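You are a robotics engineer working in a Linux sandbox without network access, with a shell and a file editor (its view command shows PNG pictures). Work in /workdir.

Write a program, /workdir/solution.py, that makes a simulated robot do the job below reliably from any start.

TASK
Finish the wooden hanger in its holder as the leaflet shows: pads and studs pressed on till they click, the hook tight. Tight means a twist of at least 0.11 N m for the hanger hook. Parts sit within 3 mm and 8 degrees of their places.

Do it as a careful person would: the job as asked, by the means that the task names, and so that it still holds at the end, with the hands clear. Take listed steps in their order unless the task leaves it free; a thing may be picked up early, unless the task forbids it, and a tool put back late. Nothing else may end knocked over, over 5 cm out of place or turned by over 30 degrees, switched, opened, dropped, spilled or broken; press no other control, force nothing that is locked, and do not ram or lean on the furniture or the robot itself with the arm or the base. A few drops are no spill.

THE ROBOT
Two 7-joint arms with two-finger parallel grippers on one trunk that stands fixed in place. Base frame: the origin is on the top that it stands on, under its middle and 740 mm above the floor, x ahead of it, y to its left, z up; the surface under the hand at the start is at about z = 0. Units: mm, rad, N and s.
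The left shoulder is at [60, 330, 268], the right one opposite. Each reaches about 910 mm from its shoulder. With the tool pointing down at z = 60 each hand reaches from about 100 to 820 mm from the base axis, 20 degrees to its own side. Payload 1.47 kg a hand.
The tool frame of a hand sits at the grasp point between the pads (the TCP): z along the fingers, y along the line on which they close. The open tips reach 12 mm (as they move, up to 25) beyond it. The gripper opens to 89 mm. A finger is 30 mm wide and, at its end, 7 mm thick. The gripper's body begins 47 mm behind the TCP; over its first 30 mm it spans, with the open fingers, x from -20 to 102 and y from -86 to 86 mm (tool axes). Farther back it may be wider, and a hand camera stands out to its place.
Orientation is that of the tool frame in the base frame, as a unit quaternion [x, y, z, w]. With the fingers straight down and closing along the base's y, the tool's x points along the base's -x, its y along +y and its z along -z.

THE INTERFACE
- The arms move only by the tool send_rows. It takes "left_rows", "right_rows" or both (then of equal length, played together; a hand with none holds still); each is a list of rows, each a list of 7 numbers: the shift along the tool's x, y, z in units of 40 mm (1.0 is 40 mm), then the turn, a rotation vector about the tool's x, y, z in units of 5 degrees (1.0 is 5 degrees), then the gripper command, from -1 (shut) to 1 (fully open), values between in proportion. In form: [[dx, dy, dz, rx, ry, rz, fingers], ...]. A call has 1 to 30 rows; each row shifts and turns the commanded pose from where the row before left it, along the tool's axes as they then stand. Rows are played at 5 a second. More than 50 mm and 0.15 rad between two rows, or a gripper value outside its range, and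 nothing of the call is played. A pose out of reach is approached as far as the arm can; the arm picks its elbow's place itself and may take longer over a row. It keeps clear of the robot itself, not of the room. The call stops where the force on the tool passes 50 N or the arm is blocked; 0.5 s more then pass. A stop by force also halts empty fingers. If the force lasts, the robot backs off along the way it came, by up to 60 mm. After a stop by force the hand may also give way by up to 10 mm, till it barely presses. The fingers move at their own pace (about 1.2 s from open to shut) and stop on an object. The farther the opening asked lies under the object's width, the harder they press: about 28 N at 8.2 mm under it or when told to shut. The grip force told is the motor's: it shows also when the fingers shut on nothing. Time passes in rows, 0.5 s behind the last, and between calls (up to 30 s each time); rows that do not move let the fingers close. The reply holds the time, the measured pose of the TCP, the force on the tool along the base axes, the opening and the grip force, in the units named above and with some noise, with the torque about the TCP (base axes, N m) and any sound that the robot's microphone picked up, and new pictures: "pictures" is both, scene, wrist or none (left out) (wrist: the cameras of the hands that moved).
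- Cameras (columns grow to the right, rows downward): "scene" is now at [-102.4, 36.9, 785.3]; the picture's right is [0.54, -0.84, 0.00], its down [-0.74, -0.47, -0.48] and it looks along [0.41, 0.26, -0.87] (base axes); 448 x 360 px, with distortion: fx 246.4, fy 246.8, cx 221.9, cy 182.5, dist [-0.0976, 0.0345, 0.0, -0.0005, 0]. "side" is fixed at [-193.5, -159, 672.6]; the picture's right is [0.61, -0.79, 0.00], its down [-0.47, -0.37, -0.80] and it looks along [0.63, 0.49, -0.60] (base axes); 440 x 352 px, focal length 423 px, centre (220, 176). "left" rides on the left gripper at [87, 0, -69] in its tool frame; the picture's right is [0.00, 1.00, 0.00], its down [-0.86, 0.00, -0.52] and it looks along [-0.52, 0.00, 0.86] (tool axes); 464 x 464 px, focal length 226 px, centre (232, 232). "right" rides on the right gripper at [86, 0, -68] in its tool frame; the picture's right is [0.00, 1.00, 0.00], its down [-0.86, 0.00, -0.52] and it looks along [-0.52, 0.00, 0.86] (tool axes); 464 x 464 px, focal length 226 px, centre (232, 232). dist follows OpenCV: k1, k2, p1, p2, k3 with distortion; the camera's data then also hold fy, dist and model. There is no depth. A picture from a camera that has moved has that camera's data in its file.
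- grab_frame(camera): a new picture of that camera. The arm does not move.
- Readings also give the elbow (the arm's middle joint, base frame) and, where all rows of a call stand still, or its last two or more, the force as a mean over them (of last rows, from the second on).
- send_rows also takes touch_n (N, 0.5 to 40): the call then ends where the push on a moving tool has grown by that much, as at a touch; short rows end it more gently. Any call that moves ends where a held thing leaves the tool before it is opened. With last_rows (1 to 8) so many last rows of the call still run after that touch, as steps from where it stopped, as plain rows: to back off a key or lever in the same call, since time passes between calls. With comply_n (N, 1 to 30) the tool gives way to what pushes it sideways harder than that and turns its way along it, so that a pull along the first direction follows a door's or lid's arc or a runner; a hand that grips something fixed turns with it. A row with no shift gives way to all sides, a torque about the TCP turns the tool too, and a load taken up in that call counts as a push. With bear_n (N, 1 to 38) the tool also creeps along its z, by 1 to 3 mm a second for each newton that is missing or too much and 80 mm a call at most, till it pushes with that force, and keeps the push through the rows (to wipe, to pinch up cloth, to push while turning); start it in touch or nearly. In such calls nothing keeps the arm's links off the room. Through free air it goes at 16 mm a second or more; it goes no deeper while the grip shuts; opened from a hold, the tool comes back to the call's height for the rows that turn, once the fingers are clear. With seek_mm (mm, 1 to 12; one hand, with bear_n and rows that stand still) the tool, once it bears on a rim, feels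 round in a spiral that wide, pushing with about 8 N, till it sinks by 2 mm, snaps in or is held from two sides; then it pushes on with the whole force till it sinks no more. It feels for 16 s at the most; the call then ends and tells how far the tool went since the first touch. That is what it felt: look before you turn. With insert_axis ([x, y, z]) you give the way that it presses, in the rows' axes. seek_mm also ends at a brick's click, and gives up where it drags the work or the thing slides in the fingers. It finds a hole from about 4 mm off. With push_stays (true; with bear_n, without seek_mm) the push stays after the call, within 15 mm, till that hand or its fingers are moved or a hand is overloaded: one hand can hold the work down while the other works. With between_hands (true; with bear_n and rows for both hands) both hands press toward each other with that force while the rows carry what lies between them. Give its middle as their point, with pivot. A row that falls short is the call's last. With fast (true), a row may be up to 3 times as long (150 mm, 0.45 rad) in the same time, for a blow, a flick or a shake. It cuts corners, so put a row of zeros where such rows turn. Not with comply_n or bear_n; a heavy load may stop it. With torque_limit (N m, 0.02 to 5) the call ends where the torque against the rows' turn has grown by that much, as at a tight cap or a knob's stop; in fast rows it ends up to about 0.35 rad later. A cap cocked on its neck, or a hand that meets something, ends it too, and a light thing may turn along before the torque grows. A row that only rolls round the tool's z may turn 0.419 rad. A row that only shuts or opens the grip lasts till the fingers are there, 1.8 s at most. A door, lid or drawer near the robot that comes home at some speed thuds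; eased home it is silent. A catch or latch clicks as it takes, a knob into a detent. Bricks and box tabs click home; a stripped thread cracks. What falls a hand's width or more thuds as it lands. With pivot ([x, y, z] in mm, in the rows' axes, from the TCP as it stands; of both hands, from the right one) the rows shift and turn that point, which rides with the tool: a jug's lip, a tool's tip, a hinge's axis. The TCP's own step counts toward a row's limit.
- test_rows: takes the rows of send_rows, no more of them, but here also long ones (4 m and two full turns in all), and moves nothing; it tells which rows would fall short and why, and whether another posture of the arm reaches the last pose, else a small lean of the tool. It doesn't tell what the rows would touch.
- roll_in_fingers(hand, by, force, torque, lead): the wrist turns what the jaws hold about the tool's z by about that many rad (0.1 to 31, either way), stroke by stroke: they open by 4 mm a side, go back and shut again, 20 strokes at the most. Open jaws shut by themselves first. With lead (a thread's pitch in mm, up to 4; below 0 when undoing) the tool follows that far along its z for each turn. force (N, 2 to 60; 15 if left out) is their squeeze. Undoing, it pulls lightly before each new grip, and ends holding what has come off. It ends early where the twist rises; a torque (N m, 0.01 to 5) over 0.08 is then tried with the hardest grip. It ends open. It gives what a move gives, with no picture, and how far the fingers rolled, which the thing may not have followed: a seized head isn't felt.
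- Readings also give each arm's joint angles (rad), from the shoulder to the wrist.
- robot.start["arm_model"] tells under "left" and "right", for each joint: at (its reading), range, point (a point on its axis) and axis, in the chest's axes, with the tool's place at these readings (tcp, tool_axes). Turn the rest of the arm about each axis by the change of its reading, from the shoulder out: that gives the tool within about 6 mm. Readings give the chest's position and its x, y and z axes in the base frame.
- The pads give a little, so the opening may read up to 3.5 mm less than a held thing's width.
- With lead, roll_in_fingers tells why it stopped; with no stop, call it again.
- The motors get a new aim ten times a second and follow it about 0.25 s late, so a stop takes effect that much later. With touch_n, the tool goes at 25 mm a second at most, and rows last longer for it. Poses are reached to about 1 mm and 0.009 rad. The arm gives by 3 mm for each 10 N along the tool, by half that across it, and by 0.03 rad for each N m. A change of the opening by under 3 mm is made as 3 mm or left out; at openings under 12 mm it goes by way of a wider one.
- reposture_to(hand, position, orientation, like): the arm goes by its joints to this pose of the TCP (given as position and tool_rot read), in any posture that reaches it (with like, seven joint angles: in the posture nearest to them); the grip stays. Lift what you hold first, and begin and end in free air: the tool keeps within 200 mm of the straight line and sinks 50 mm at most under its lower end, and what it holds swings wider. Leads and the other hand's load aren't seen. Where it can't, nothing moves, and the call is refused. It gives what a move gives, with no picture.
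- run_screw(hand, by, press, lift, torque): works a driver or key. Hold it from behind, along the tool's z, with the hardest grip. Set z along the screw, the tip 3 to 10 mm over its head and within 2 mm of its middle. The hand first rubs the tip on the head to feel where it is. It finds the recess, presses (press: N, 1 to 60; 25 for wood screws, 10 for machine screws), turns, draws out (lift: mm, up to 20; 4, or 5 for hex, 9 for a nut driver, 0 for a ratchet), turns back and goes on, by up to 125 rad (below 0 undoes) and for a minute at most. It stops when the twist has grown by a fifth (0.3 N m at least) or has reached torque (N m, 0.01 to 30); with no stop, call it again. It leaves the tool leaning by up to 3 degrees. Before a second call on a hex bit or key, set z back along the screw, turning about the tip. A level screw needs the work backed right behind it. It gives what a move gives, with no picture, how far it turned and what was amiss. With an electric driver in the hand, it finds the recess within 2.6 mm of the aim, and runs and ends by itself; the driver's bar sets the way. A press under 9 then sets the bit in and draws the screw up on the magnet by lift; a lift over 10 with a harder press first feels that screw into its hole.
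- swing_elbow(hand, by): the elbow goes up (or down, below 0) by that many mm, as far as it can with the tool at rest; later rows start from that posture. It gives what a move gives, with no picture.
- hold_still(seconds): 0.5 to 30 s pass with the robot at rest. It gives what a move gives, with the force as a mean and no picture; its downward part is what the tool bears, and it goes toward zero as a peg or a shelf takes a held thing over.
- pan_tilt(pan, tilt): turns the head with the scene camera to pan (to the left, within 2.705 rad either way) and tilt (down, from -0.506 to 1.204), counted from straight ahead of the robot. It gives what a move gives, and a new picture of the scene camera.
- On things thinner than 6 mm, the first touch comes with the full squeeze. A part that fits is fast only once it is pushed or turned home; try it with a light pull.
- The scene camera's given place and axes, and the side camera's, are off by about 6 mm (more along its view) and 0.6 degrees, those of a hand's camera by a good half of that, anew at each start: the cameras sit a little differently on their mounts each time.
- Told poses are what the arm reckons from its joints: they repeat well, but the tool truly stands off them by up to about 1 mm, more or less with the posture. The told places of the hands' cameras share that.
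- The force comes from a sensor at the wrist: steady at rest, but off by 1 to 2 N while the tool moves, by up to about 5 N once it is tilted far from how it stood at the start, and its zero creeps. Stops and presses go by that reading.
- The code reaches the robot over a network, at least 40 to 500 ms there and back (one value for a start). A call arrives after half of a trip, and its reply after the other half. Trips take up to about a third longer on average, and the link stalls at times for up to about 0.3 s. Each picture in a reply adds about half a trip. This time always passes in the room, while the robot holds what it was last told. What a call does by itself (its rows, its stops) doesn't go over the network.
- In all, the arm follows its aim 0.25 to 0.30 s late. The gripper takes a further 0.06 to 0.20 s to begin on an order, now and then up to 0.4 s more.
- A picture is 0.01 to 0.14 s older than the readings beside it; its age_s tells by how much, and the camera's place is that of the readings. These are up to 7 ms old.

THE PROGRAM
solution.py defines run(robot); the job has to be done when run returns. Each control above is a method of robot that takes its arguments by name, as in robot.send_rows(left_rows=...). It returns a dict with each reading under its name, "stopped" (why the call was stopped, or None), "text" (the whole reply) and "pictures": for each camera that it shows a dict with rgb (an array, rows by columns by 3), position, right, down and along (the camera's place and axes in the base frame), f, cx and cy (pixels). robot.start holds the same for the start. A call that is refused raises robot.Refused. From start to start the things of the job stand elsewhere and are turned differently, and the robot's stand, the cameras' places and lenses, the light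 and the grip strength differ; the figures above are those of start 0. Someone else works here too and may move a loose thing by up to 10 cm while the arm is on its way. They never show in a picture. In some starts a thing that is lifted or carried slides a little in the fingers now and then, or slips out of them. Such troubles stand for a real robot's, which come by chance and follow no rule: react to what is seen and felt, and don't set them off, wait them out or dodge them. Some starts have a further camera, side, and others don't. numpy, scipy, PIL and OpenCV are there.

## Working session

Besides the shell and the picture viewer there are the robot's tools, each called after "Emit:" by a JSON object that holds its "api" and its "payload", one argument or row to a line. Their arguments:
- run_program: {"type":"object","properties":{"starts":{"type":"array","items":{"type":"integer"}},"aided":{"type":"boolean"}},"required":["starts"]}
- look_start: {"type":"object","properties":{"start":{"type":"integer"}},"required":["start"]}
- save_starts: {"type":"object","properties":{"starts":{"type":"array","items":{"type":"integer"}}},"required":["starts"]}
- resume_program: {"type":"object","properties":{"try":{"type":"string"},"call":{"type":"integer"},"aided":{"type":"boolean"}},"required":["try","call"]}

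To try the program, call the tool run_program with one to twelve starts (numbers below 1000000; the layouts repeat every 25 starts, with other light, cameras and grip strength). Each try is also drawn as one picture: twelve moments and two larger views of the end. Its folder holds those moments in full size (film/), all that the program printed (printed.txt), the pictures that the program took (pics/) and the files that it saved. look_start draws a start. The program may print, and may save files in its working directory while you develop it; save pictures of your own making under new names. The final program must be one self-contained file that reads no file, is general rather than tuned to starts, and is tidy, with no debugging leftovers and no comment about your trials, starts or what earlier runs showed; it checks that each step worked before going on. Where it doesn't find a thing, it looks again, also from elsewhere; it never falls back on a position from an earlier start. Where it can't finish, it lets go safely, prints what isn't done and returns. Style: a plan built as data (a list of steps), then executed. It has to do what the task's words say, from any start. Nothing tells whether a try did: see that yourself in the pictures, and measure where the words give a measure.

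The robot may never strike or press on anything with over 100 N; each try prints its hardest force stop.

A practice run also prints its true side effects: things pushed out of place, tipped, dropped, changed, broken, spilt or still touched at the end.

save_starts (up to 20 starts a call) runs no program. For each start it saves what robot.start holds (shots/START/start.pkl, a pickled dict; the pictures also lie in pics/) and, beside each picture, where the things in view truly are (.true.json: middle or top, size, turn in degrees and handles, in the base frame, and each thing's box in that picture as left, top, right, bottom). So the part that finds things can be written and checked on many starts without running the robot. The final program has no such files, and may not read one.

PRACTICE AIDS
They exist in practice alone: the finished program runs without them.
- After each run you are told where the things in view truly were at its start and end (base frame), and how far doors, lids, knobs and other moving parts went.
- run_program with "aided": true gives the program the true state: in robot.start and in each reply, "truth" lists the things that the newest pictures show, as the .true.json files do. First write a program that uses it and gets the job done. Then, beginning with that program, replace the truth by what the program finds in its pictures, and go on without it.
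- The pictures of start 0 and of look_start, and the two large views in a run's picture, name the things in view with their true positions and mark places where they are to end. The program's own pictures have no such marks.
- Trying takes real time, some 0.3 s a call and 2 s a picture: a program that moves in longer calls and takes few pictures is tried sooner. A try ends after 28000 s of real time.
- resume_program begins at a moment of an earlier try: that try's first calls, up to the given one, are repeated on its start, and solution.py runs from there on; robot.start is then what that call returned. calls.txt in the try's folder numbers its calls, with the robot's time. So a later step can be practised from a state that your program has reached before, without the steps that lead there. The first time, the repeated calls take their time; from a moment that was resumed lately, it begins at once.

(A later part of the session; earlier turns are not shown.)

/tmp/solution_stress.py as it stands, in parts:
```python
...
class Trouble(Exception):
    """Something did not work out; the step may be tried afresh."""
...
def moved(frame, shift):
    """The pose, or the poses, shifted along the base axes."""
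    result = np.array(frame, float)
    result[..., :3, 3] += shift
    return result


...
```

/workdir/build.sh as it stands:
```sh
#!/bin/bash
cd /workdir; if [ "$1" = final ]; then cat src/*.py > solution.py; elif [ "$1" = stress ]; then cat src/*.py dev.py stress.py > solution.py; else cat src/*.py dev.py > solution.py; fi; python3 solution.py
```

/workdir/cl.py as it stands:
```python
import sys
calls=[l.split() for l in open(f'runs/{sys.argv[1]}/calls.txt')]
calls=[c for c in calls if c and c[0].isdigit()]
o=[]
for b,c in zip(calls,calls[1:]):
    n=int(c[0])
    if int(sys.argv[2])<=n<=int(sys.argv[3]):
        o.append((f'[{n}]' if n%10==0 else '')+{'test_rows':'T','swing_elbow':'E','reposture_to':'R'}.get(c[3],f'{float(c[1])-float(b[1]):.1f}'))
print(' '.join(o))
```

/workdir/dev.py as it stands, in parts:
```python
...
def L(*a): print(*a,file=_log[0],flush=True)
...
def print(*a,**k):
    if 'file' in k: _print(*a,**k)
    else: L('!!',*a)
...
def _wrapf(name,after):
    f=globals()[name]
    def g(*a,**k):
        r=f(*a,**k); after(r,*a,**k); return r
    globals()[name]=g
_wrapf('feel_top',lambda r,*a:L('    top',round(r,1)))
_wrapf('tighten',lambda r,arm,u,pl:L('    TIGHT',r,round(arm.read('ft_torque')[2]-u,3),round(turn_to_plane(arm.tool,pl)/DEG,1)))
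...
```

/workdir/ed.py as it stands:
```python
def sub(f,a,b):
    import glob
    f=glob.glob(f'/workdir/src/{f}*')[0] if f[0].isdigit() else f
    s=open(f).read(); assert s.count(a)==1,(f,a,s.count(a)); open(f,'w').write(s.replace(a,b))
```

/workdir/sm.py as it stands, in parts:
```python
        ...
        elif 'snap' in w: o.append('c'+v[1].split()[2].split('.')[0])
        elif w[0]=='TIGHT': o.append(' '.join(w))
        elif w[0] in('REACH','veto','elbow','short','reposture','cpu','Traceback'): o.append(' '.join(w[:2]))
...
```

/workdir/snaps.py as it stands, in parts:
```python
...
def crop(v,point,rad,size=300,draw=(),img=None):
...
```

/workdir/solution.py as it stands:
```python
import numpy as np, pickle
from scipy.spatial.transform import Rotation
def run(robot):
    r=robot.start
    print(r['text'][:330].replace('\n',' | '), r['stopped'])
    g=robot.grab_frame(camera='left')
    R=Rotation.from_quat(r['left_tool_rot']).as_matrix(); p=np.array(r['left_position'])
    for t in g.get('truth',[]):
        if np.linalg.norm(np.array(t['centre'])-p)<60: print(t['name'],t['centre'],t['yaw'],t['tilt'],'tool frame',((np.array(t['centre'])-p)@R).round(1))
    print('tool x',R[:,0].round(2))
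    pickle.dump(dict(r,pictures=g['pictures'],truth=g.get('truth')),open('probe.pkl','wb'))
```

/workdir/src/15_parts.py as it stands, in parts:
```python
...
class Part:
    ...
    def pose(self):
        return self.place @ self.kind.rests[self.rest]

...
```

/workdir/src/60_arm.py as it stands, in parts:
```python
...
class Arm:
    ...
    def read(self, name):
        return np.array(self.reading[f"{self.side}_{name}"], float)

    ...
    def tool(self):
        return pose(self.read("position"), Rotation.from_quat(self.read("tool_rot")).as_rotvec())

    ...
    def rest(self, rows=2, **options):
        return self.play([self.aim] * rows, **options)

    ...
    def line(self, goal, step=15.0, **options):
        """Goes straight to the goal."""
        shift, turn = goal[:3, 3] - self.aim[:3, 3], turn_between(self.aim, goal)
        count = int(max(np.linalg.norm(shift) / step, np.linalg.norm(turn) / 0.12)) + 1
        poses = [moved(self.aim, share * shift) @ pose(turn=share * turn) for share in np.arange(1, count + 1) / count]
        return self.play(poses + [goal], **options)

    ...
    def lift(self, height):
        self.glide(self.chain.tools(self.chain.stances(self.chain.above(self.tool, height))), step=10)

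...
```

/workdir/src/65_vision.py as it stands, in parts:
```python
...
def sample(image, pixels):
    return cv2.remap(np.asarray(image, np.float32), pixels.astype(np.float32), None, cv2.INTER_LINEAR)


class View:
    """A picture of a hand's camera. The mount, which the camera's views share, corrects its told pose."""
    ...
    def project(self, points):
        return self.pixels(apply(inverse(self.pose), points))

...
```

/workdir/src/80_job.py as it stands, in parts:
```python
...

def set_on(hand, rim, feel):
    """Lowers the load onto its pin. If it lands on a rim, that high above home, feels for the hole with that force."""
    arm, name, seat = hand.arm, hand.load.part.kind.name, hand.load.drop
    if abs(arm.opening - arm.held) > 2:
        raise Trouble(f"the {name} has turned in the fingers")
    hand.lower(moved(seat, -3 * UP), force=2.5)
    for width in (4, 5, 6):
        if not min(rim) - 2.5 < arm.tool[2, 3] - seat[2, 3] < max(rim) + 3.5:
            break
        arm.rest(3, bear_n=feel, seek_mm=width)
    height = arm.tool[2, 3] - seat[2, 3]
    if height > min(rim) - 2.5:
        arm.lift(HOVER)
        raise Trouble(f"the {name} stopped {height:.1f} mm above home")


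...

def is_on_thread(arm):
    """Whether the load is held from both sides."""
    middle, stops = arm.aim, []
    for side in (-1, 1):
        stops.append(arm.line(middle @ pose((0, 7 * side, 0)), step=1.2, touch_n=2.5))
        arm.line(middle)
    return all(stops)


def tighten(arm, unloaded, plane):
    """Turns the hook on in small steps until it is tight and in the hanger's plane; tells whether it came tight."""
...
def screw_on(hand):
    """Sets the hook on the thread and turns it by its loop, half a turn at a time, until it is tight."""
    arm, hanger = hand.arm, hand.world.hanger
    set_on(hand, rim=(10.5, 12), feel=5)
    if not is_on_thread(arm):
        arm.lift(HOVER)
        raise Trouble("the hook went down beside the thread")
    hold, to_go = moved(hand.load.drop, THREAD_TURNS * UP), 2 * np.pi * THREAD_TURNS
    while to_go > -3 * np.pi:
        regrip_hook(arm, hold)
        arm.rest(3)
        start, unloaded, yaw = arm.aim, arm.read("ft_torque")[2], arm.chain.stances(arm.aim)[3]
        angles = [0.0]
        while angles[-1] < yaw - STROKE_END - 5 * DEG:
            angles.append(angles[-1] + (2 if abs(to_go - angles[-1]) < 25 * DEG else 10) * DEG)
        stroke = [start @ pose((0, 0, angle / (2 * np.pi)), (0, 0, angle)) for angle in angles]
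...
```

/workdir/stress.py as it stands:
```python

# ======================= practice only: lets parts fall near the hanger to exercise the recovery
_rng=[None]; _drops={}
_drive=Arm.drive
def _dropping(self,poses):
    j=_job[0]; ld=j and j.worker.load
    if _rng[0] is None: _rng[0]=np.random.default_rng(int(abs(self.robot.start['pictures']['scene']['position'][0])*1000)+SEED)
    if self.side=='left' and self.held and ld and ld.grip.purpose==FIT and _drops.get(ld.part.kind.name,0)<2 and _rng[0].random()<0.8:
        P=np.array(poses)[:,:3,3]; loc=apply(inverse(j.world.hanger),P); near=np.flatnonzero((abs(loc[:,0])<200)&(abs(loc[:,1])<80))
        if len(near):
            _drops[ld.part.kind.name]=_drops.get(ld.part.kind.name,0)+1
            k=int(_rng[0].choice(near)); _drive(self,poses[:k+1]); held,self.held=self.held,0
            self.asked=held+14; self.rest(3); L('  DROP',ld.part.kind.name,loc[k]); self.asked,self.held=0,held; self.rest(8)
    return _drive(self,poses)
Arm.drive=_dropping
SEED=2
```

```bash
cd /workdir && python3 - <<'E'
from ed import sub
sub('80','''def is_on_thread(arm):
    """Whether the load is held from both sides."""
    middle, stops = arm.aim, []
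    for side in (-1, 1):
        stops.append(arm.line(middle @ pose((0, 7 * side, 0)), step=1.2, touch_n=2.5))
        arm.line(middle)
    return all(stops)


''','')
sub('80','''    if not is_on_thread(arm):
        arm.lift(HOVER)
        raise Trouble("the hook went down beside the thread")
''','')
sub('80','''def set_on(hand, rim, feel):
''','''def side_play(arm):
    """How far the load can be moved from side to side, up to 14 mm."""
    middle, ends = arm.aim, []
    for side in (-1, 1):
        arm.line(middle @ pose((0, 7 * side, 0)), step=1.2, touch_n=2.5)
        ends.append(arm.tool[:3, 3])
        arm.line(middle)
    return np.linalg.norm(ends[1] - ends[0])


def set_on(hand, rim, feel):
''')
sub('80','''    if abs(arm.opening - arm.held) > 2:
        raise Trouble(f"the {name} has turned in the fingers")
''','''    if abs(arm.opening - arm.held) > 0.55:
        raise Trouble(f"the {name} has slid in the fingers")
''')
sub('80','''    if height > min(rim) - 2.5:
        arm.lift(HOVER)
        raise Trouble(f"the {name} stopped {height:.1f} mm above home")
''','''    if height > min(rim) - 2.5 or side_play(arm) > 8:
        arm.lift(HOVER)
        raise Trouble(f"the {name} missed its pin, {height:.1f} mm above home")
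''')
sub('dev.py','''_wrapf('feel_top',''','''_wrapf('side_play',lambda r,a:L('    play',round(r,1),'held',a.held,a.opening))
_wrapf('feel_top',''')
sub('sm.py','''        elif w[0]=='TIGHT':''','''        elif w[0]=='play': o.append(f'p{w[1]}/{float(w[4])-float(w[3]):.1f}')
        elif w[0]=='TIGHT':''')
E
./build.sh
```

```text
(no output)
```

Emit:
{"api": "run_program", "payload": {
  "starts": [90,78],
  "aided": true
}}

```text
start 90: the program ran to its end; ended at 1469 s after 790 calls; force stops 1, the hardest at 50 N; side effects: hg body tipped; picture: runs/051_start90/film.png
truly, at the start (base frame, mm): size ring middle [144.0, 481.0, 8.0], turned 131.0 degrees; shoulder pad middle [251.0, 233.0, 15.0], turned -144.0 degrees; strap stud middle [406.0, 486.0, 8.0], turned -56.0 degrees; shoulder pad middle [259.0, 387.0, 15.0], turned -61.0 degrees; strap stud middle [201.0, 298.0, 8.0], turned 63.0 degrees; hanger hook middle [165.0, 162.0, 7.0], turned -122.0 degrees; small blue t-shirt middle [417.0, -172.0, 24.0], its own corners (two of the hem, then the upper outer ends) [[397.0, -153.0, 2.0], [350.0, -113.0, 3.0], [370.0, -102.0, 4.0], [477.0, -211.0, 1.0]], the middle of its top edge [410.0, -53.0, 2.0], 26% lying open; small wooden hanger middle [346.0, 352.0, 75.0], turned -83.0 degrees; hanger leaflet middle [555.0, 382.0, 133.0], turned -87.0 degrees
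truly, at the end (base frame, mm): size ring middle [441.0, 341.0, 85.0], turned 81.0 degrees; shoulder pad middle [396.0, 211.0, 60.0], turned -83.0 degrees; strap stud middle [408.0, 404.0, 77.0], turned -65.0 degrees; shoulder pad middle [366.0, 457.0, 64.0], turned 97.0 degrees; strap stud middle [424.0, 271.0, 74.0], turned 112.0 degrees; hanger hook middle [490.0, 346.0, 105.0], turned -79.0 degrees; folded orange t-shirt middle [428.0, -515.0, 30.0], turned -82.0 degrees; folded white t-shirt middle [436.0, -521.0, 10.0], turned -85.0 degrees; small blue t-shirt middle [417.0, -172.0, 24.0], its own corners (two of the hem, then the upper outer ends) [[397.0, -153.0, 2.0], [350.0, -113.0, 3.0], [370.0, -102.0, 4.0], [477.0, -211.0, 1.0]], the middle of its top edge [410.0, -53.0, 2.0], 26% lying open

start 78: the program ran to its end; ended at 1110 s after 546 calls; force stops 0; side effects: none; picture: runs/051_start78/film.png
truly, at the start (base frame, mm): size ring middle [373.0, 156.0, 8.0], turned 67.0 degrees; shoulder pad middle [348.0, 317.0, 15.0], turned -119.0 degrees; strap stud middle [279.0, 244.0, 8.0], turned 35.0 degrees; shoulder pad middle [189.0, 236.0, 15.0], turned 9.0 degrees; strap stud middle [280.0, 303.0, 8.0], turned -91.0 degrees; hanger hook middle [442.0, 372.0, 41.0], turned 112.0 degrees; small wooden hanger middle [466.0, 259.0, 75.0], turned -102.0 degrees; hanger leaflet middle [663.0, 170.0, 133.0], turned -105.0 degrees; small blue t-shirt middle [370.0, -261.0, 24.0], its own corners (two of the hem, then the upper outer ends) [[358.0, -236.0, 2.0], [326.0, -184.0, 3.0], [348.0, -180.0, 4.0], [416.0, -316.0, 1.0]], the middle of its top edge [401.0, -146.0, 2.0], 26% lying open
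truly, at the end (base frame, mm): size ring middle [466.0, 259.0, 118.0], turned 151.0 degrees; shoulder pad middle [492.0, 380.0, 53.0], turned -102.0 degrees; strap stud middle [453.0, 193.0, 91.0], turned -64.0 degrees; shoulder pad middle [441.0, 137.0, 53.0], turned -102.0 degrees; strap stud middle [480.0, 324.0, 91.0], turned 19.0 degrees; hanger hook middle [467.0, 259.0, 167.0], turned -101.0 degrees; folded orange t-shirt middle [275.0, -591.0, 30.0], turned -100.0 degrees; small blue t-shirt middle [370.0, -261.0, 24.0], its own corners (two of the hem, then the upper outer ends) [[358.0, -236.0, 2.0], [326.0, -184.0, 3.0], [348.0, -180.0, 4.0], [416.0, -316.0, 1.0]], the middle of its top edge [401.0, -146.0, 2.0], 26% lying open; folded white t-shirt middle [280.0, -598.0, 10.0], turned -103.0 degrees
```

```bash
cd /workdir && python3 sm.py 051 | sed 's/ veto left/v/g; s/ short left/s/g'; tail -32 runs/051_start90/log.txt | cut -c1-200; python3 cl.py 051_start90 700 790
```

```text
78: <95 94 82 93 89 74>|Tst|Fst s(1.7,-0.1,-1.7) p1.1/0.0|Sst|Tst|Fst s(0.4,0.6,1.1) p3.0/0.0 c23|Fpa s(0.5,-1.,1.2) p2.5/0.0 c29|Spa|Fpa p2.4/0.0 c29|Fsi s(-0.2,0.6,-0.5) p4.7/0.0|Fho !SLIP|Sho|Tho|Fho p3.3/0.0 TIGHT True 0.26 0.0 !he_hanger_is_finished. cpu 201
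90: <95 94 84 92 92 76>|Sst !SLIP x x x|Fst ? s(-0.3,2.3,9.1) s(-5.4,5.,9.1) s(-5.3,8.4,4.2) p7.3/-0.7 !stud_is_not_on_its_pin x x|Sst|Tst|Fst s(-1.,-2.4,1.3) p3.1/0.0 c30vv|Sst !stud_does_not_lie_as_it_seem x elbow 71>14 x x|Sst|Tst|Fst s(-0.8,0.3,0.9) p4.2/0.0 c16|Spa !SLIP x x|Spa|Fpa p2.3/0.0 c18|Spa|Fpa s(-1.1,-0.3,1.2) p2.5/0.0 c18|Ssi|Fsi s(-1.4,-0.9,-0.5) p6.4/0.0|Sho|Tho|Fho !SLIP|Fho p9.6/0.0 !hook_missed_its_pin,_5.0_mm_ FORCESTOP !force_on_the_tool_passed_its !force_on_the_tool_changed_by !force_on_the_tool_changed_by !force_on_the_tool_changed_by !force_on_the_tool_changed_by !force_on_the_tool_changed_by !force_on_the_tool_changed_by !force_on_the_tool_changed_by !force_on_the_tool_changed_by !force_on_the_tool_changed_by !force_on_the_tool_changed_by !force_on_the_tool_changed_by !force_on_the_tool_changed_by !force_on_the_tool_changed_by !force_on_the_tool_changed_by !force_on_the_tool_changed_by !force_on_the_tool_changed_by !force_on_the_tool_changed_by !force_on_the_tool_changed_by !force_on_the_tool_changed_by !d_not_screw_the_hook_tight !force_on_the_tool_changed_by !w_the_hook_tight cpu 228
    touc12 [-177.7   86.2  161.7] F [ 0. -1.  0.] o 4.1   
!! screw the hook tight: the arm did not get there (stopped in row 3 (left hand): the force on the tool changed by as much as was asked; the commanded pose now lies on the row's line, as far along as 
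    touc12 [-178.1   85.4  161.7] F [ 0.2 -1.3  0.2] o 4.1   
!! screw the hook tight: the arm did not get there (stopped in row 3 (left hand): the force on the tool changed by as much as was asked; the commanded pose now lies on the row's line, as far along as 
    touc12 [-179.7   85.9  161.9] F [ 0.1 -1.  -0.2] o 4.1   
!! screw the hook tight: the arm did not get there (stopped in row 3 (left hand): the force on the tool changed by as much as was asked; the commanded pose now lies on the row's line, as far along as 
    touc12 [-176.4   84.7  161.5] F [ 0.3 -1.   0.5] o 4.1   
!! screw the hook tight: the arm did not get there (stopped in row 3 (left hand): the force on the tool changed by as much as was asked; the commanded pose now lies on the row's line, as far along as 
    touc12 [-180.4   85.9  162.3] F [ 0.1 -1.  -0.2] o 4.1   
!! screw the hook tight: the arm did not get there (stopped in row 3 (left hand): the force on the tool changed by as much as was asked; the commanded pose now lies on the row's line, as far along as 
    touc12 [-176.1   86.   161. ] F [-0.2 -0.6  1. ] o 4.1   
!! screw the hook tight: the arm did not get there (stopped in row 3 (left hand): the force on the tool changed by as much as was asked; the commanded pose now lies on the row's line, as far along as 
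    touc12 [-178.6   85.7  161.7] F [-0.1 -1.   0.3] o 4.1   
!! screw the hook tight: the arm did not get there (stopped in row 3 (left hand): the force on the tool changed by as much as was asked; the commanded pose now lies on the row's line, as far along as 
    touc12 [-175.    85.2  161.1] F [-0.1 -0.4 -0.2] o 4.1   
!! screw the hook tight: the arm did not get there (stopped in row 3 (left hand): the force on the tool changed by as much as was asked; the commanded pose now lies on the row's line, as far along as 
    touc12 [-179.3   85.9  161.7] F [ 0.  -0.8  0.9] o 4.1   
!! screw the hook tight: the arm did not get there (stopped in row 3 (left hand): the force on the tool changed by as much as was asked; the commanded pose now lies on the row's line, as far along as 
    touc12 [-175.8   86.1  161. ] F [ 0.  -1.1  0.5] o 4.1   
!! screw the hook tight: the arm did not get there (stopped in row 3 (left hand): the force on the tool changed by as much as was asked; the commanded pose now lies on the row's line, as far along as 
    touc12 [-179.    85.7  161.6] F [ 0.1 -1.2  0.2] o 4.1   
!! screw the hook tight: the arm did not get there (stopped in row 3 (left hand): the force on the tool changed by as much as was asked; the commanded pose now lies on the row's line, as far along as 
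    touc12 [-177.1   85.4  161.2] F [ 0.1 -1.  -0.1] o 4.1   
!! screw the hook tight: the arm did not get there (stopped in row 3 (left hand): the force on the tool changed by as much as was asked; the commanded pose now lies on the row's line, as far along as 
    touc12 [-179.6   86.   161.7] F [ 0.1 -1.   0.2] o 4.1   
!! screw the hook tight: the arm did not get there (stopped in row 3 (left hand): the force on the tool changed by as much as was asked; the commanded pose now lies on the row's line, as far along as 
!! Stopped: could not screw the hook tight
    touc12 [-178.    85.7  161.2] F [ 0.1 -1.  -0.3] o 4.1   
!! While clearing the hands: the arm did not get there (stopped in row 3 (left hand): the force on the tool changed by as much as was asked; the commanded pose now lies on the row's line, as far along
    touc2.5 [-199.6   85.2  165.6] F [ 0.2 -0.3  0.2] o 4.1   
!! Not done: screw the hook tight
cpu 228
[700]2.0 2.1 T 3.7 E T 0.9 1.3 3.1 2.2 [710]1.9 1.2 2.3 1.1 2.1 E T 2.3 1.6 1.4 [720]1.3 T 2.5 1.3 T 2.2 1.4 T 2.3 1.4 [730]T 2.1 1.4 T 2.1 1.4 T 2.2 1.4 T [740]2.2 1.3 T 2.3 1.4 T 2.1 1.4 T 2.3 [750]1.3 T 2.1 1.4 T 2.4 1.3 T 2.2 1.3 [760]T 2.4 1.4 T 2.2 1.4 T 2.3 1.4 T [770]2.2 1.4 T 2.4 1.3 T 2.2 1.4 T 2.3 [780]1.4 T 1.2 1.1 1.2 1.1 1.8 2.1 T 22.0 [790]9.0
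```

View /workdir/runs/051_start90/film.png

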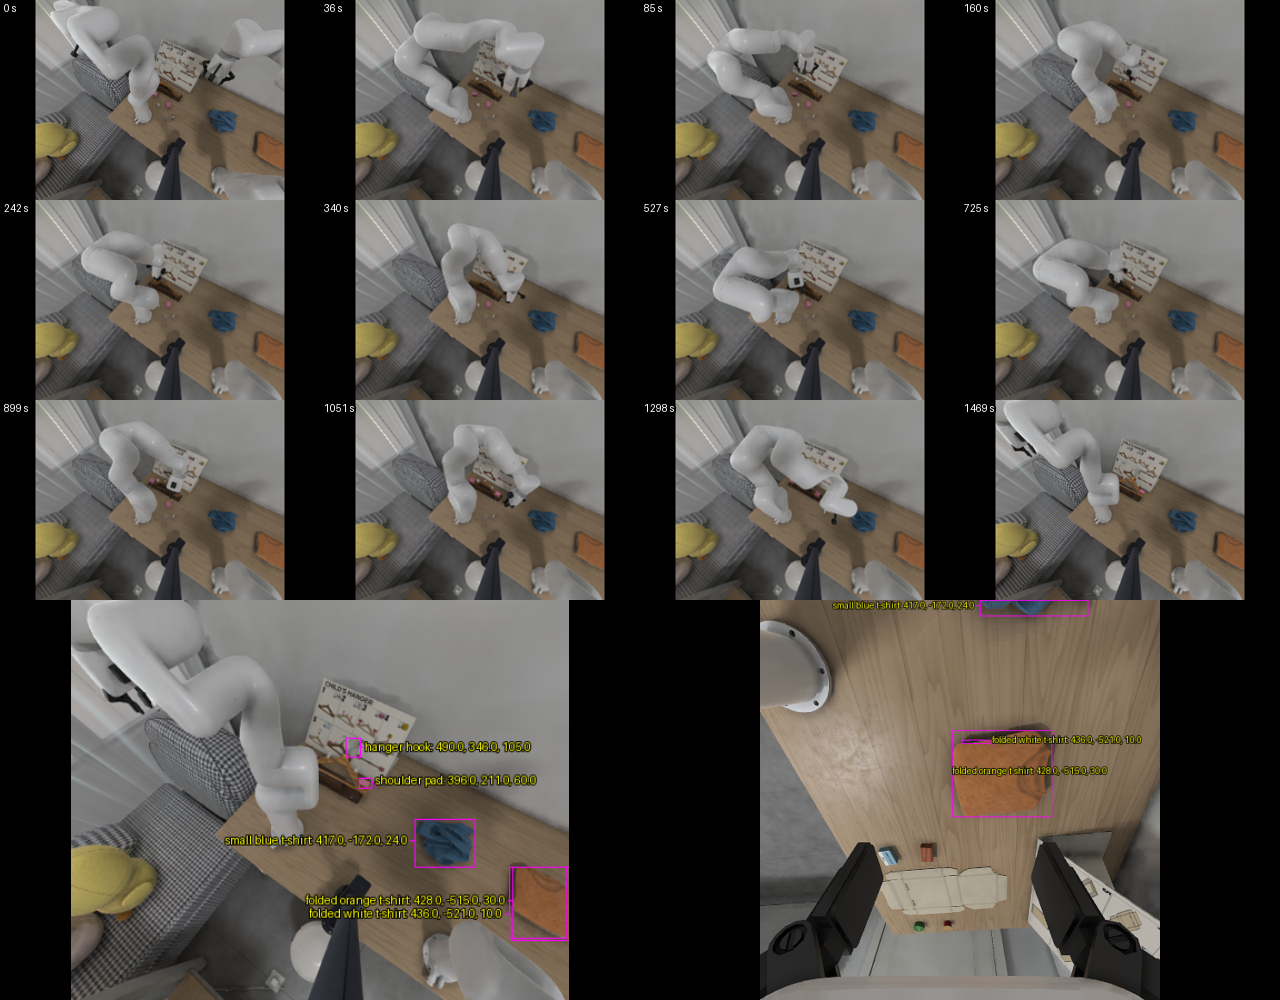

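```bash
cd /workdir && head -24 runs/051_start90/log.txt | cut -c1-170; echo ...; grep -n -B9 -A3 "hook missed" runs/051_start90/log.txt | cut -c1-170; echo; sed -n 3,16p runs/051_start78/log.txt | cut -c1-150
```

```text
parts [0, 1, 2, 3, 4, 5, 6, 7, 8, 9, 10] pad upright [259. 387. 119.] 0.95; pad upright [252. 234.  36.] 0.94; size ring upright [144. 481.   2.] 0.84; stud lying [405. 4
hanger [346.  351.4 -83.5] [([346.0, 352.0, 75.0], -83.0)] mount [ 0.7  0.  -2.1] [0.14, 0.24, 0.43]
 see [11, 12] True stud lying [405.4 486.1 -57.6] 0.91  ([406.0, 486.0, 8.0], -56.0, 89)
t=127.5 left SHIFT stud r379b24z26y-82p-0 w 16 34 -> r410b-30z26y75p-0 [415. 125.  45.]
 see [11, 12, 13] True stud lying [405.4 486.2 -57.4] 0.93  ([406.0, 486.0, 8.0], -56.0, 89)
!! press on the left stud: the part slipped out of the fingers
  slip at [454.5 299.3 150.3] r396b-4z150y1p-0
 see [14] False blind 
 see [15] False blind 
 see [15] False stud lying [442.2 346.    0. ] 0.93  
 see [16] True stud upright [414.8 458.5   1.2] 0.79  
 see [17, 18] True stud upright [416.6 454.3  -7.4] 0.84  
t=193.4 left FIT stud r378b19z30y-72p-0 w 16 36 -> r292b18z108y79p-0 [338.4 418.  141.5]
 see [17, 18, 19] True stud upright [416.4 454.4   4.7] 0.85 ? 
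  held 20 [338.7 417.8 163.5] 15.5 ([339.0, 418.0, 147.0], -47.0, 179)
    touc2.5 [0.3 0.4 9.1] F [-0.2  0.   0. ] o 14.8   
    bear8 seek4 [-0.3  2.3  9.1] F [-2.1  0.8  9.5] o 14.8   
    bear8 seek5 [-5.4  5.   9.1] F [-3.1  0.9  8.8] o 14.8   
    bear8 seek6 [-5.3  8.4  4.2] F [ 0.2 -0.3  1. ] o 14.8   it sank and bea 
    touc2.5 [-5.3  8.3  4.2] F [ 0.1 -0.1  0.2] o 14.8   
    play 7.3 held 15.5 14.8
    [346.5 423.7 166.8] F [-0.3  0.  -0.2] o 35.6 thud  
!! press on the left stud: the stud is not on its pin
 see [21] False blind ([391.0, 387.0, 8.0], -119.0, 88)
...
132-  slip at [319.4 154.4 165.3] r313b-34z165y-22p0
133- see [84, 85] True hook upright [289.1 106.7 -49.7] 0.78  ([290.0, 106.0, 41.0], -51.0, 0)
134-t=1299.1 left FIT hook r320b-44z65y-5p-0 w 4 24 -> r287b4z191y-78p-0 [346.  351.4 -73.5]
135- see [84, 85, 86] True hook upright [289.3 106.5 -50.6] 0.8  ([290.0, 106.0, 41.0], -51.0, 0)
136-  held 87 [345.4 351.5 245.5] 4.1 ([346.0, 351.0, 222.0], -73.0, 0)
137-    touc2.5 [-0.5 -0.3  5. ] F [ 0.3 -0.2 -1.3] o 4.1   
138-    touc2.5 [-0.8  2.8  4.5] F [-1.2 -0.9 -1.7] o 4.1   
139-    touc2.5 [ 0.2 -6.5  6.2] F [ 0.7 -0.2 -0.3] o 4.1   
140-    play 9.6 held 4.1 4.1
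141:!! screw the hook tight: the hook missed its pin, 5.0 mm above home
142-    [-127.    81.6  144.7] F [ 3.3  2.3 -0.1] o 5.2   the force on th FORCESTOP
143-!! screw the hook tight: the arm did not get there (stopped in row 9 (left hand): the force on the tool passed its limit at 50 N (the readings are from after the stop
144-    touc12 [-174.5   84.6  160.1] F [ 0.5 -0.5  0. ] o 4.1   

 see [11, 12] True stud lying [279.7 303.7 -90.6] 0.91  ([280.0, 303.0, 8.0], -91.0, 89)
t=135.0 left TURN stud r220b-2z27y-89p-60 w 16 38 -> r261b13z32y-88p29 [310. 405. -75.]
 see [11, 12, 13] True stud lying [279.7 303.1 -90.7] 0.93  ([280.0, 303.0, 8.0], -91.0, 89)
 see [14, 15] True stud upright [309.6 404.8  -4.3] 0.88  ([311.0, 403.0, 13.0], -75.0, 0)
t=184.7 left FIT stud r261b17z30y-36p-0 w 16 36 -> r420b-1z108y79p-0 [479.7 324.8  93.4]
 see [14, 15, 16] True stud upright [309.9 404.3   4.7] 0.91  ([311.0, 403.0, 13.0], -75.0, 0)
  held 17 [479.2 324.9 162.9] 15.7 ([480.0, 326.0, 147.0], 20.0, 1)
    touc2.5 [0.3 0.5 7.5] F [-0.3 -0.4  0.1] o 15.7   
    bear8 seek4 [ 1.7 -0.1 -1.7] F [-0.2 -0.8  0.6] o 15.7 snap  it sank and bea 
    touc2.5 [ 1.7 -0.6 -1.7] F [ 1.1 -0.9  0.3] o 15.7   
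    touc2.5 [ 1.2  0.4 -1.8] F [-0.6 -0.3 -0.2] o 15.7   
    play 1.1 held 15.7 15.7
 see [18, 19] True stud lying [278.2 243.7  34.3] 0.88  ([279.0, 244.0, 8.0], 35.0, 89)
t=246.5 left SHIFT stud r238b-22z28y-34p8 w 25 43 -> r288b-29z28y-16p8 [310. 195.  45.]
```

```bash
cd /workdir && python3 - <<'E'
import glob,re,numpy as np
np.set_printoptions(suppress=True,precision=1,linewidth=200)
from collections import defaultdict
S=defaultdict(list); plays=[]
for d in sorted(glob.glob('runs/0[2-5]*')):
    try: lines=open(d+'/log.txt').read().split('\n')
    except: continue
    kind=None; cur=None
    for l in lines:
        w=l.split() or ['']
        if l.startswith('t='):
            cur=None
            if w[2]=='FIT': kind=w[3]; cur=[d[5:]]; S[kind].append(cur); t=[]
        elif cur is not None and w[0].startswith('bear'):
            v=np.array(re.findall(r'\[([^\]]*)\]',l)[0].split(),float); cur.append((v,l.split('  ')[-1].strip()))
        elif cur is not None and kind=='hook' and w[0]=='touc2.5':
            t.append(np.array(re.findall(r'\[([^\]]*)\]',l)[0].split(),float))
            if len(t)==3: plays.append(round(float(np.linalg.norm(t[1]-t[2])),1))
print(sorted(plays))
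for k,v in S.items():
    print(k,len(v),np.bincount([len(x)-1 for x in v]))
    e=np.array([x[-1][0] for x in v if len(x)==2]); print('  end of single seeks: pct',np.percentile(np.linalg.norm(e[:,:2],axis=1),[50,90,100]),'z',np.percentile(e[:,2],[0,5,50,95,100]))
    for x in v:
        if len(x)>2: print('  ',x)
E
```

```text
[2.0, 2.1, 2.1, 2.2, 2.3, 2.3, 2.3, 2.5, 2.7, 2.7, 3.0, 3.2, 3.2, 3.3, 3.3, 3.3, 3.3, 3.4, 3.5, 3.5, 3.6, 3.7, 3.8, 3.8, 3.8, 3.9, 3.9, 3.9, 3.9, 4.0, 4.0, 4.1, 4.1, 4.2, 4.2, 4.2, 4.2, 4.3, 4.4, 4.4, 4.5, 4.5, 4.5, 4.5, 4.6, 4.7, 4.7, 4.8, 4.8, 4.9, 4.9, 5.1, 5.1, 5.2, 5.4, 5.6, 5.7, 6.0, 9.5]
stud 189 [91 97  0  1]
  end of single seeks: pct [1.6 2.7 4. ] z [-1.7 -0.9  0.7  1.2  1.5]
   ['051_start90', (array([-0.3,  2.3,  9.1]), ''), (array([-5.4,  5. ,  9.1]), ''), (array([-5.3,  8.4,  4.2]), 'it sank and bea')]
pad 194 [95 96  3]
  end of single seeks: pct [1.7 2.9 3.7] z [-0.5  0.2  0.9  2.3  2.9]
   ['022_start10', (array([ 0.2, -1.6,  8.2]), 'it sank and bea'), (array([ 2.2, -1.2,  0.9]), 'it sank and bea')]
   ['030_start10', (array([-0.6, -1.3,  8.8]), 'it sank and bea'), (array([1.5, 0.5, 1.1]), 'it sank and bea')]
   ['044_start68', (array([ 1.7, -2. ,  7.8]), 'it sank and bea'), (array([ 4.3, -1.3,  0.6]), 'it sank and bea')]
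size 93 [56 37]
  end of single seeks: pct [1.7 3.1 4.3] z [-1.4 -1.  -0.4  0.3  0.5]
hook 85 [60 25]
  end of single seeks: pct [1.7 3.9 4.4] z [2.7 2.9 3.4 3.9 4.1]
```

```bash
cd /workdir && grep -B6 "beside the thread" runs/0*/log.txt runs/0*/printed.txt | cut -c1-170 | head -30; python3 - <<'E'
import glob,re,numpy as np
np.set_printoptions(suppress=True,precision=1,linewidth=200)
Z=[];odd=[]
for d in sorted(glob.glob('runs/0*')):
    try: lines=open(d+'/log.txt').read().split('\n')
    except: continue
    for k,l in enumerate(lines):
        w=l.split()
        if l.startswith('t=') and w[2]=='FIT' and w[3]=='hook':
            seq=[]
            for m in lines[k+1:k+12]:
                if m.startswith(('t=','!!')) or 'torq' in m: break
                if m.split() and m.split()[0][:4] in('touc','bear'):
                    try: v=[np.array(x.split(),float) for x in re.findall(r'\[([^\]]*)\]',m)]; seq.append((m.split()[0][:4],v[0],v[1]))
                    except: pass
            if len(seq)>=3: Z.append((seq[-3][1][2],seq[-3][2][2],seq[-2][2][2],seq[-1][2][2]))
            elif seq: odd.append((d[5:],[(s[0],s[1]) for s in seq]))
Z=np.array(sorted(Z)); print(len(Z)); print(Z[:8].T); print(Z[-14:].T); print(odd)
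E
```

```text
69
[[ 2.4  2.6  2.6  2.7  2.8  2.8  2.9  2.9]
 [ 0.6  1.   1.   0.8  0.1  0.8 -1.3  3.5]
 [ 0.4  0.4  0.7 -0.2  0.   0.9 -1.4 -0.3]
 [-0.1  0.3  0.5 -0.3  0.4  0.3 -2.   0. ]]
[[ 3.6  3.6  3.6  3.6  3.7  3.7  3.7  3.8  3.8  3.9  3.9  4.   4.1  5. ]
 [ 0.5  1.   1.1  4.9  0.   0.2  0.4 -0.1  0.6 -0.6  0.2  0.8  6.1 -1.3]
 [ 0.   0.5  0.8 -0.4 -0.5 -0.5  0.4 -1.4  0.3 -0.2  0.  -0.3  0.2 -1.7]
 [ 0.5 -0.1  0.7  0.1 -0.1 -0.7 -0.1 -1.1  0.  -1.3 -0.6  0.4  0.5 -0.3]]
[('030_start18', [('touc', array([-0.4,  0.2, 33. ]))]), ('031_start27', [('touc', array([ 0.5,  0.9, 33.4]))]), ('035_start59', [('touc', array([ 0.1, -0.5, 27.8]))])]
```

```bash
cd /workdir && ls runs/051_start90/film runs/051_start90/pics | tail -22 | tr '\n' ' '; python3 - <<'E'
import pickle,numpy as np,glob
from PIL import Image
a=Image.open(sorted(glob.glob('runs/051_start90/film/*'))[-1]).convert('RGB'); print(a.size)
w,h=a.size
a=a.crop((int(w*.42),int(h*.2),int(w*.72),int(h*.575))).resize((464,464),Image.LANCZOS)
ims=[np.array(a)]
for n in (18,19):
    s=pickle.load(open(f'runs/051_start90/snap{n:03d}.pkl','rb')); P=s['pictures']['left']
    R=np.c_[P['right'],P['down'],P['along']]; q=(np.array([416.5,454.4,13])-P['position'])@R; u,v=q[:2]/q[2]*P['f']+232
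    ims.append(np.array(Image.fromarray(P['rgb']).crop((int(u-45),int(v-45),int(u+45),int(v+45))).resize((464,464),Image.LANCZOS)))
Image.fromarray(np.hstack(ims)).save('v/a.png')
E
```

```text
670_left.json 670_left.png 690_left.json 690_left.png 694_left.json 694_left.png 703_left.json 703_left.png 724_left.json 724_left.png 727_left.json 727_left.png 732_left.json 732_left.png 744_left.json 744_left.png 748_left.json 748_left.png 753_left.json 753_left.png 763_left.json 763_left.png (640, 400)
```

View /workdir/v/a.png

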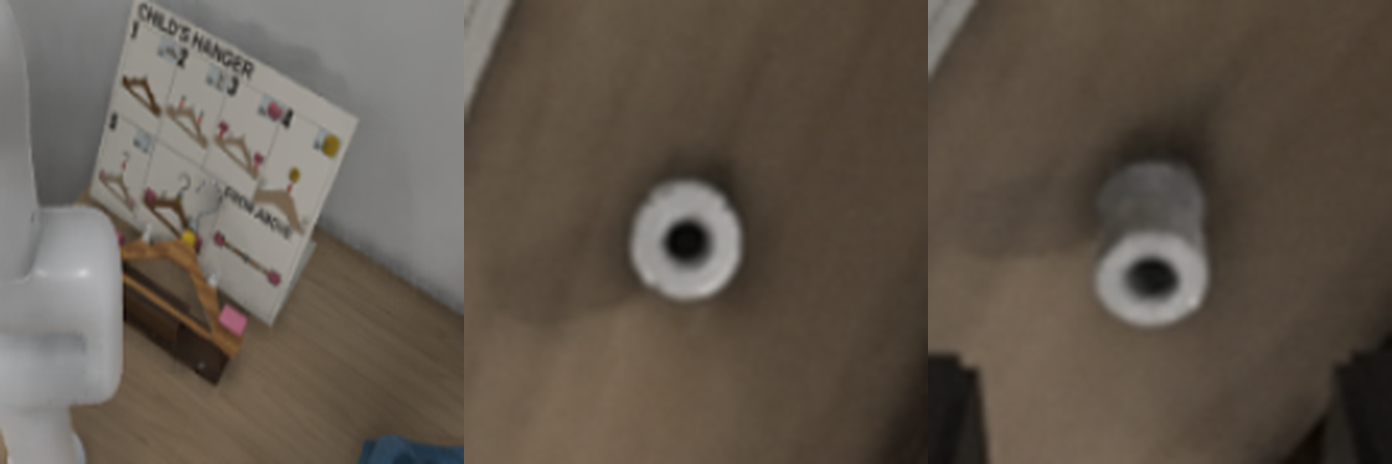

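```bash
cd /workdir && cat > bore.py <<'E'
import glob,re,pickle,sys
src=''.join(open(f).read() for f in sorted(glob.glob('src/*.py'))); exec(src)
np.set_printoptions(suppress=True,precision=2,linewidth=200)
out=[]
for d in sorted(glob.glob('runs/0[3-5]*')):
    try: lines=open(d+'/log.txt').read().split('\n')
    except: continue
    for l in lines:
        m=re.match(r' see \[([^\]]*)\] True stud (upright|inverted) \[([^\]]*)\]',l)
        if not m: continue
        x,y,_=map(float,m[3].split()); cs=[]; tilt=None; z=0
        S=[pickle.load(open(f'{d}/snap{int(n):03d}.pkl','rb')) for n in m[1].split(',')]
        for s in S:
            for t in s.get('truth',[]):
                if 'stud' in t['name'] and np.hypot(t['centre'][0]-x,t['centre'][1]-y)<8: tilt=t['tilt']; z=t['centre'][2]-13
        for s in S:
            v=View(s['pictures']['left'],pose(s['left_position'],Rotation.from_quat(s['left_tool_rot']).as_rotvec()),s['left_opening'],s['mount'])
            px=v.project([(x+a,y+b,z+25) for a in np.linspace(-2.5,2.5,6) for b in np.linspace(-2.5,2.5,6)])[None]
            cs.append(np.ptp(sample(v.tones[...,2],px)) if sample(v.unhidden,px).min()>.99 else np.nan)
        out.append((np.nanmedian(cs),d[5:],m[1],m[2],tilt,np.array(cs)))
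out.sort(key=lambda o:-np.nanmax(o[5]))
print(len(out),np.percentile([o[0] for o in out],[50,90,97]))
for o in out[:22]: print(o[1:])
print([o[1:] for o in out[22:] if o[3]=='inverted' or (o[4] or 0)>100])
E
python3 bore.py; cat src/*.py > solution.py; cat >> solution.py <<'E'
def run(robot):
    a=Arm(robot,'left'); a.asked=0
    for _ in range(3): a.rest(5); print('hover',a.tool[2,3],a.read('mean force'))
    top=a.aim
    a.line(moved(top,-42*UP),step=4,touch_n=2.5); print(a.line(moved(top,-58*UP),step=1.5,touch_n=2.5)[:40],a.tool[2,3]); s=a.aim
    for k in range(7):
        a.line(moved(s,k*1.5*UP),step=1.2); a.rest(5); print(k*1.5,a.tool[2,3].round(1),a.read('mean force'))
    a.line(s,step=1.2); a.rest(5); print(a.tool[2,3],a.read('mean force'))
E
```

```text
386 [0.06 1.23 1.68]
('035_start59', '17, 18', 'upright', 180, array([1.21, 2.36], dtype=float32))
('034_start50', '34, 35, 36', 'inverted', None, array([1.68, 1.38, 2.2 ], dtype=float32))
('034_start55', '43, 45', 'inverted', 180, array([2.2 , 1.34], dtype=float32))
('051_start90', '17, 18, 19', 'upright', None, array([1.38, 2.15, 1.7 ], dtype=float32))
('034_start55', '71, 73', 'inverted', 180, array([1.45, 2.14], dtype=float32))
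('034_start55', '76, 77, 78', 'inverted', 180, array([1.92, 0.89, 2.14], dtype=float32))
('051_start90', '17, 18', 'upright', None, array([1.33, 2.13], dtype=float32))
('034_start55', '43, 45, 46', 'inverted', 180, array([2.1 , 1.36, 1.17], dtype=float32))
('034_start55', '43, 45, 46', 'inverted', 180, array([2.1 , 1.36, 1.17], dtype=float32))
('034_start55', '71, 73, 74', 'inverted', 180, array([1.57, 2.09, 1.05], dtype=float32))
('034_start55', '71, 73, 74, 75', 'inverted', 180, array([1.57, 2.09, 1.05, 1.51], dtype=float32))
('034_start55', '49, 50', 'upright', 180, array([2.08, 1.08], dtype=float32))
('034_start55', '63, 64', 'inverted', None, array([2.08, 1.64], dtype=float32))
('034_start50', '35, 36, 37, 38', 'inverted', None, array([1.34, 2.06, 1.17, 1.77], dtype=float32))
('034_start55', '60, 61', 'upright', 180, array([0.96, 2.04], dtype=float32))
('034_start55', '43, 45, 46, 48', 'inverted', 180, array([2.03, 1.35, 1.14, 1.27], dtype=float32))
('034_start55', '51, 52, 53', 'inverted', 180, array([1.24, 2.03, 1.25], dtype=float32))
('034_start55', '63, 64, 65', 'inverted', None, array([2.03, 1.51, 1.1 ], dtype=float32))
('034_start55', '63, 64, 65, 66', 'inverted', None, array([2.01, 1.55, 1.14, 1.61], dtype=float32))
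('034_start55', '48, 49', 'upright', 180, array([1.27, 1.99], dtype=float32))
('034_start55', '51, 52, 53, 54', 'inverted', 180, array([1.3 , 1.98, 1.18, 1.18], dtype=float32))
('035_start59', '17, 18, 19, 20', 'inverted', 180, array([1.17, 1.96, 1.67, 1.98], dtype=float32))
[('034_start55', '51, 52, 53, 54', 'inverted', 180, array([1.33, 1.97, 1.27, 1.15], dtype=float32)), ('034_start55', '52, 53, 54, 59', 'upright', 180, array([1.96, 1.3 , 1.13, 1.15], dtype=float32)), ('034_start55', '52, 53, 54, 59', 'upright', 180, array([1.96, 1.3 , 1.13, 1.15], dtype=float32)), ('034_start55', '68, 69', 'inverted', 180, array([1.96, 1.56], dtype=float32)), ('034_start50', '34, 35, 36, 37', 'inverted', None, array([1.57, 1.39, 1.95, 1.14], dtype=float32)), ('034_start55', '51, 52', 'inverted', 180, array([1.24, 1.94], dtype=float32)), ('034_start55', '64, 65, 66, 67', 'inverted', None, array([1.59, 1.15, 1.64, 1.93], dtype=float32)), ('034_start55', '68, 69, 70', 'inverted', 180, array([1.93, 1.59, 1.68], dtype=float32)), ('034_start55', '60, 61, 62', 'upright', 180, array([0.94, 1.9 , 1.34], dtype=float32)), ('035_start59', '17, 18, 19', 'inverted', 180, array([1.17, 1.9 , 1.71], dtype=float32)), ('034_start55', '76, 77', 'inverted', 180, array([1.85, 0.91], dtype=float32)), ('034_start50', '34, 35', 'inverted', None, array([1.73, 1.66], dtype=float32)), ('034_start50', '31, 32', 'inverted', None, array([1.63, 1.5 ], dtype=float32)), ('034_start50', '31, 32, 33', 'inverted', None, array([1.63, 1.45, 1.51], dtype=float32)), ('034_start50', '28, 29', 'inverted', None, array([1.16, 1.54], dtype=float32)), ('035_start57', '22, 23, 24', 'inverted', 180, array([1.  , 1.29, 1.52], dtype=float32)), ('034_start50', '28, 29, 30', 'inverted', None, array([1.05, 1.52, 1.17], dtype=float32)),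 ('035_start57', '21', 'inverted', 180, array([1.48], dtype=float32)), ('035_start57', '22, 23', 'inverted', 180, array([1. , 1.3], dtype=float32)), ('034_start55', '50, 51', 'inverted', 180, array([1.15, 1.29], dtype=float32)), ('034_start55', '53, 54, 59, 60', 'inverted', 180, array([1.27, 1.15, 1.14, 0.91], dtype=float32)), ('034_start55', '53, 54, 59, 60', 'inverted', 180, array([1.27, 1.15, 1.14, 0.91], dtype=float32)), ('034_start50', '27', 'inverted', None, array([1.24], dtype=float32)), ('035_start59', '16', 'inverted', 180, array([1.14], dtype=float32))]
```

Emit:
{"api": "resume_program", "payload": {
  "try": "051_start90",
  "call": 707
}}

```text
start 90: the program ran to its end; ended at 1365 s after 21 calls; force stops 0; side effects: hg hook is still touched; picture: runs/052_start90/film.png
truly, at the start (base frame, mm): size ring middle [144.0, 481.0, 8.0], turned 131.0 degrees; shoulder pad middle [251.0, 233.0, 15.0], turned -144.0 degrees; strap stud middle [406.0, 486.0, 8.0], turned -56.0 degrees; shoulder pad middle [259.0, 387.0, 15.0], turned -61.0 degrees; strap stud middle [201.0, 298.0, 8.0], turned 63.0 degrees; hanger hook middle [165.0, 162.0, 7.0], turned -122.0 degrees; small blue t-shirt middle [417.0, -172.0, 24.0], its own corners (two of the hem, then the upper outer ends) [[397.0, -153.0, 2.0], [350.0, -113.0, 3.0], [370.0, -102.0, 4.0], [477.0, -211.0, 1.0]], the middle of its top edge [410.0, -53.0, 2.0], 26% lying open; small wooden hanger middle [346.0, 352.0, 75.0], turned -83.0 degrees; hanger leaflet middle [555.0, 382.0, 133.0], turned -87.0 degrees
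truly, at the end (base frame, mm): size ring middle [346.0, 352.0, 118.0], turned 64.0 degrees; shoulder pad middle [359.0, 229.0, 53.0], turned -84.0 degrees; strap stud middle [338.0, 418.0, 91.0], turned -43.0 degrees; shoulder pad middle [332.0, 475.0, 53.0], turned 96.0 degrees; strap stud middle [353.0, 285.0, 91.0], turned 132.0 degrees; hanger hook middle [346.0, 351.0, 177.0], turned -73.0 degrees; small wooden hanger middle [346.0, 352.0, 75.0], turned -84.0 degrees; hanger leaflet middle [555.0, 382.0, 133.0], turned -87.0 degrees; folded orange t-shirt middle [428.0, -515.0, 30.0], turned -82.0 degrees; folded white t-shirt middle [436.0, -521.0, 10.0], turned -85.0 degrees; small blue t-shirt middle [417.0, -172.0, 24.0], its own corners (two of the hem, then the upper outer ends) [[397.0, -153.0, 2.0], [350.0, -113.0, 3.0], [370.0, -102.0, 4.0], [477.0, -211.0, 1.0]], the middle of its top edge [410.0, -53.0, 2.0], 26% lying open
hover 245.4 [-0.04 -0.36 -0.15]
hover 245.4 [-0.04 -0.36 -0.17]
hover 245.4 [-0.04 -0.34 -0.16]
stopped in row 4 (left hand): the force  201.2
0.0 201.4 [ 0.05 -0.25 -0.21]
1.5 202.3 [ 0.07 -0.28 -0.25]
3.0 203.7 [ 0.19 -0.29 -0.21]
4.5 205.6 [ 0.16 -0.39 -0.21]
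6.0 206.3 [ 0.18 -0.32 -0.33]
7.5 208.4 [ 0.16 -0.44 -0.29]
9.0 209.1 [ 0.17 -0.3  -0.17]
200.6 [ 0.19 -0.27 -0.16]
```

```bash
cd /workdir && cat >> bore.py <<'E'
print('----'); up=[o for o in out if o[0]<0.8]; print(len(up),'median max',max(o[0] for o in up),'lowest inverted median',min(o[0] for o in out if o[0]>=0.8))
for o in up[:5]: print(o[1:])
print([o[1:] for o in out if o[0]>=0.8 and o[4] is not None and o[4]<100])
E
python3 bore.py | sed -n '/----/,$p'; cat src/*.py > solution.py; cat >> solution.py <<'E'
def run(robot):
    a=Arm(robot,'left'); a.asked=0
    a.rest(5); print('hover',a.tool[2,3],a.read('mean force'))
    top=a.aim
    a.line(moved(top,-42*UP),step=4,touch_n=2.5); a.line(moved(top,-58*UP),step=1.5,touch_n=2.5); a.rest(3,bear_n=5,seek_mm=4); s=a.aim
    for k in range(7):
        a.line(moved(s,k*1.5*UP),step=1.2); a.rest(5); print(k*1.5,a.tool[2,3].round(1),a.read('mean force'))
    a.line(s,step=1.2); a.rest(5); print(a.tool[2,3],a.read('mean force'))
E
```

```text
----
340 median max 0.23057795 lowest inverted median 1.139441
('051_start90', '16', 'upright', None, array([0.23], dtype=float32))
('046_start109', '27, 28, 29', 'upright', 0, array([0.09, 0.07, 0.19], dtype=float32))
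('034_start55', '83, 84, 85', 'upright', 0, array([0.07, 0.08, 0.16], dtype=float32))
('032_start41', '27, 29, 30', 'upright', 0, array([0.03, 0.06, 0.16], dtype=float32))
('031_start29', '27, 28, 29', 'upright', 0, array([0.06, 0.07, 0.16], dtype=float32))
[]
```

Emit:
{"api": "resume_program", "payload": {
  "try": "051_start90",
  "call": 707
}}

```text
start 90: the program ran to its end; ended at 1380 s after 20 calls; force stops 0; side effects: hg hook is still touched; picture: runs/053_start90/film.png
truly, at the start (base frame, mm): size ring middle [144.0, 481.0, 8.0], turned 131.0 degrees; shoulder pad middle [251.0, 233.0, 15.0], turned -144.0 degrees; strap stud middle [406.0, 486.0, 8.0], turned -56.0 degrees; shoulder pad middle [259.0, 387.0, 15.0], turned -61.0 degrees; strap stud middle [201.0, 298.0, 8.0], turned 63.0 degrees; hanger hook middle [165.0, 162.0, 7.0], turned -122.0 degrees; small blue t-shirt middle [417.0, -172.0, 24.0], its own corners (two of the hem, then the upper outer ends) [[397.0, -153.0, 2.0], [350.0, -113.0, 3.0], [370.0, -102.0, 4.0], [477.0, -211.0, 1.0]], the middle of its top edge [410.0, -53.0, 2.0], 26% lying open; small wooden hanger middle [346.0, 352.0, 75.0], turned -83.0 degrees; hanger leaflet middle [555.0, 382.0, 133.0], turned -87.0 degrees
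truly, at the end (base frame, mm): size ring middle [345.0, 352.0, 118.0], turned 63.0 degrees; shoulder pad middle [360.0, 229.0, 53.0], turned -83.0 degrees; strap stud middle [338.0, 419.0, 91.0], turned -43.0 degrees; shoulder pad middle [332.0, 475.0, 53.0], turned 97.0 degrees; strap stud middle [353.0, 286.0, 91.0], turned 132.0 degrees; hanger hook middle [344.0, 352.0, 171.0], turned -74.0 degrees; small wooden hanger middle [346.0, 352.0, 75.0], turned -83.0 degrees; hanger leaflet middle [555.0, 382.0, 133.0], turned -87.0 degrees; folded orange t-shirt middle [428.0, -515.0, 30.0], turned -82.0 degrees; folded white t-shirt middle [436.0, -521.0, 10.0], turned -85.0 degrees; small blue t-shirt middle [417.0, -172.0, 24.0], its own corners (two of the hem, then the upper outer ends) [[397.0, -153.0, 2.0], [350.0, -113.0, 3.0], [370.0, -102.0, 4.0], [477.0, -211.0, 1.0]], the middle of its top edge [410.0, -53.0, 2.0], 26% lying open
hover 245.4 [-0.04 -0.36 -0.15]
0.0 194.3 [ 1.65 -0.5   5.85]
1.5 194.3 [ 1.38 -0.44  4.81]
3.0 194.2 [ 2.69 -0.59  0.49]
4.5 194.2 [ 2.98 -0.43 -1.37]
6.0 194.7 [ 3.13 -0.25 -2.34]
7.5 196.6 [ 0.78 -0.57 -0.35]
9.0 198.2 [ 0.32 -0.41 -0.15]
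194.2 [ 1.26 -0.76  7.26]
```

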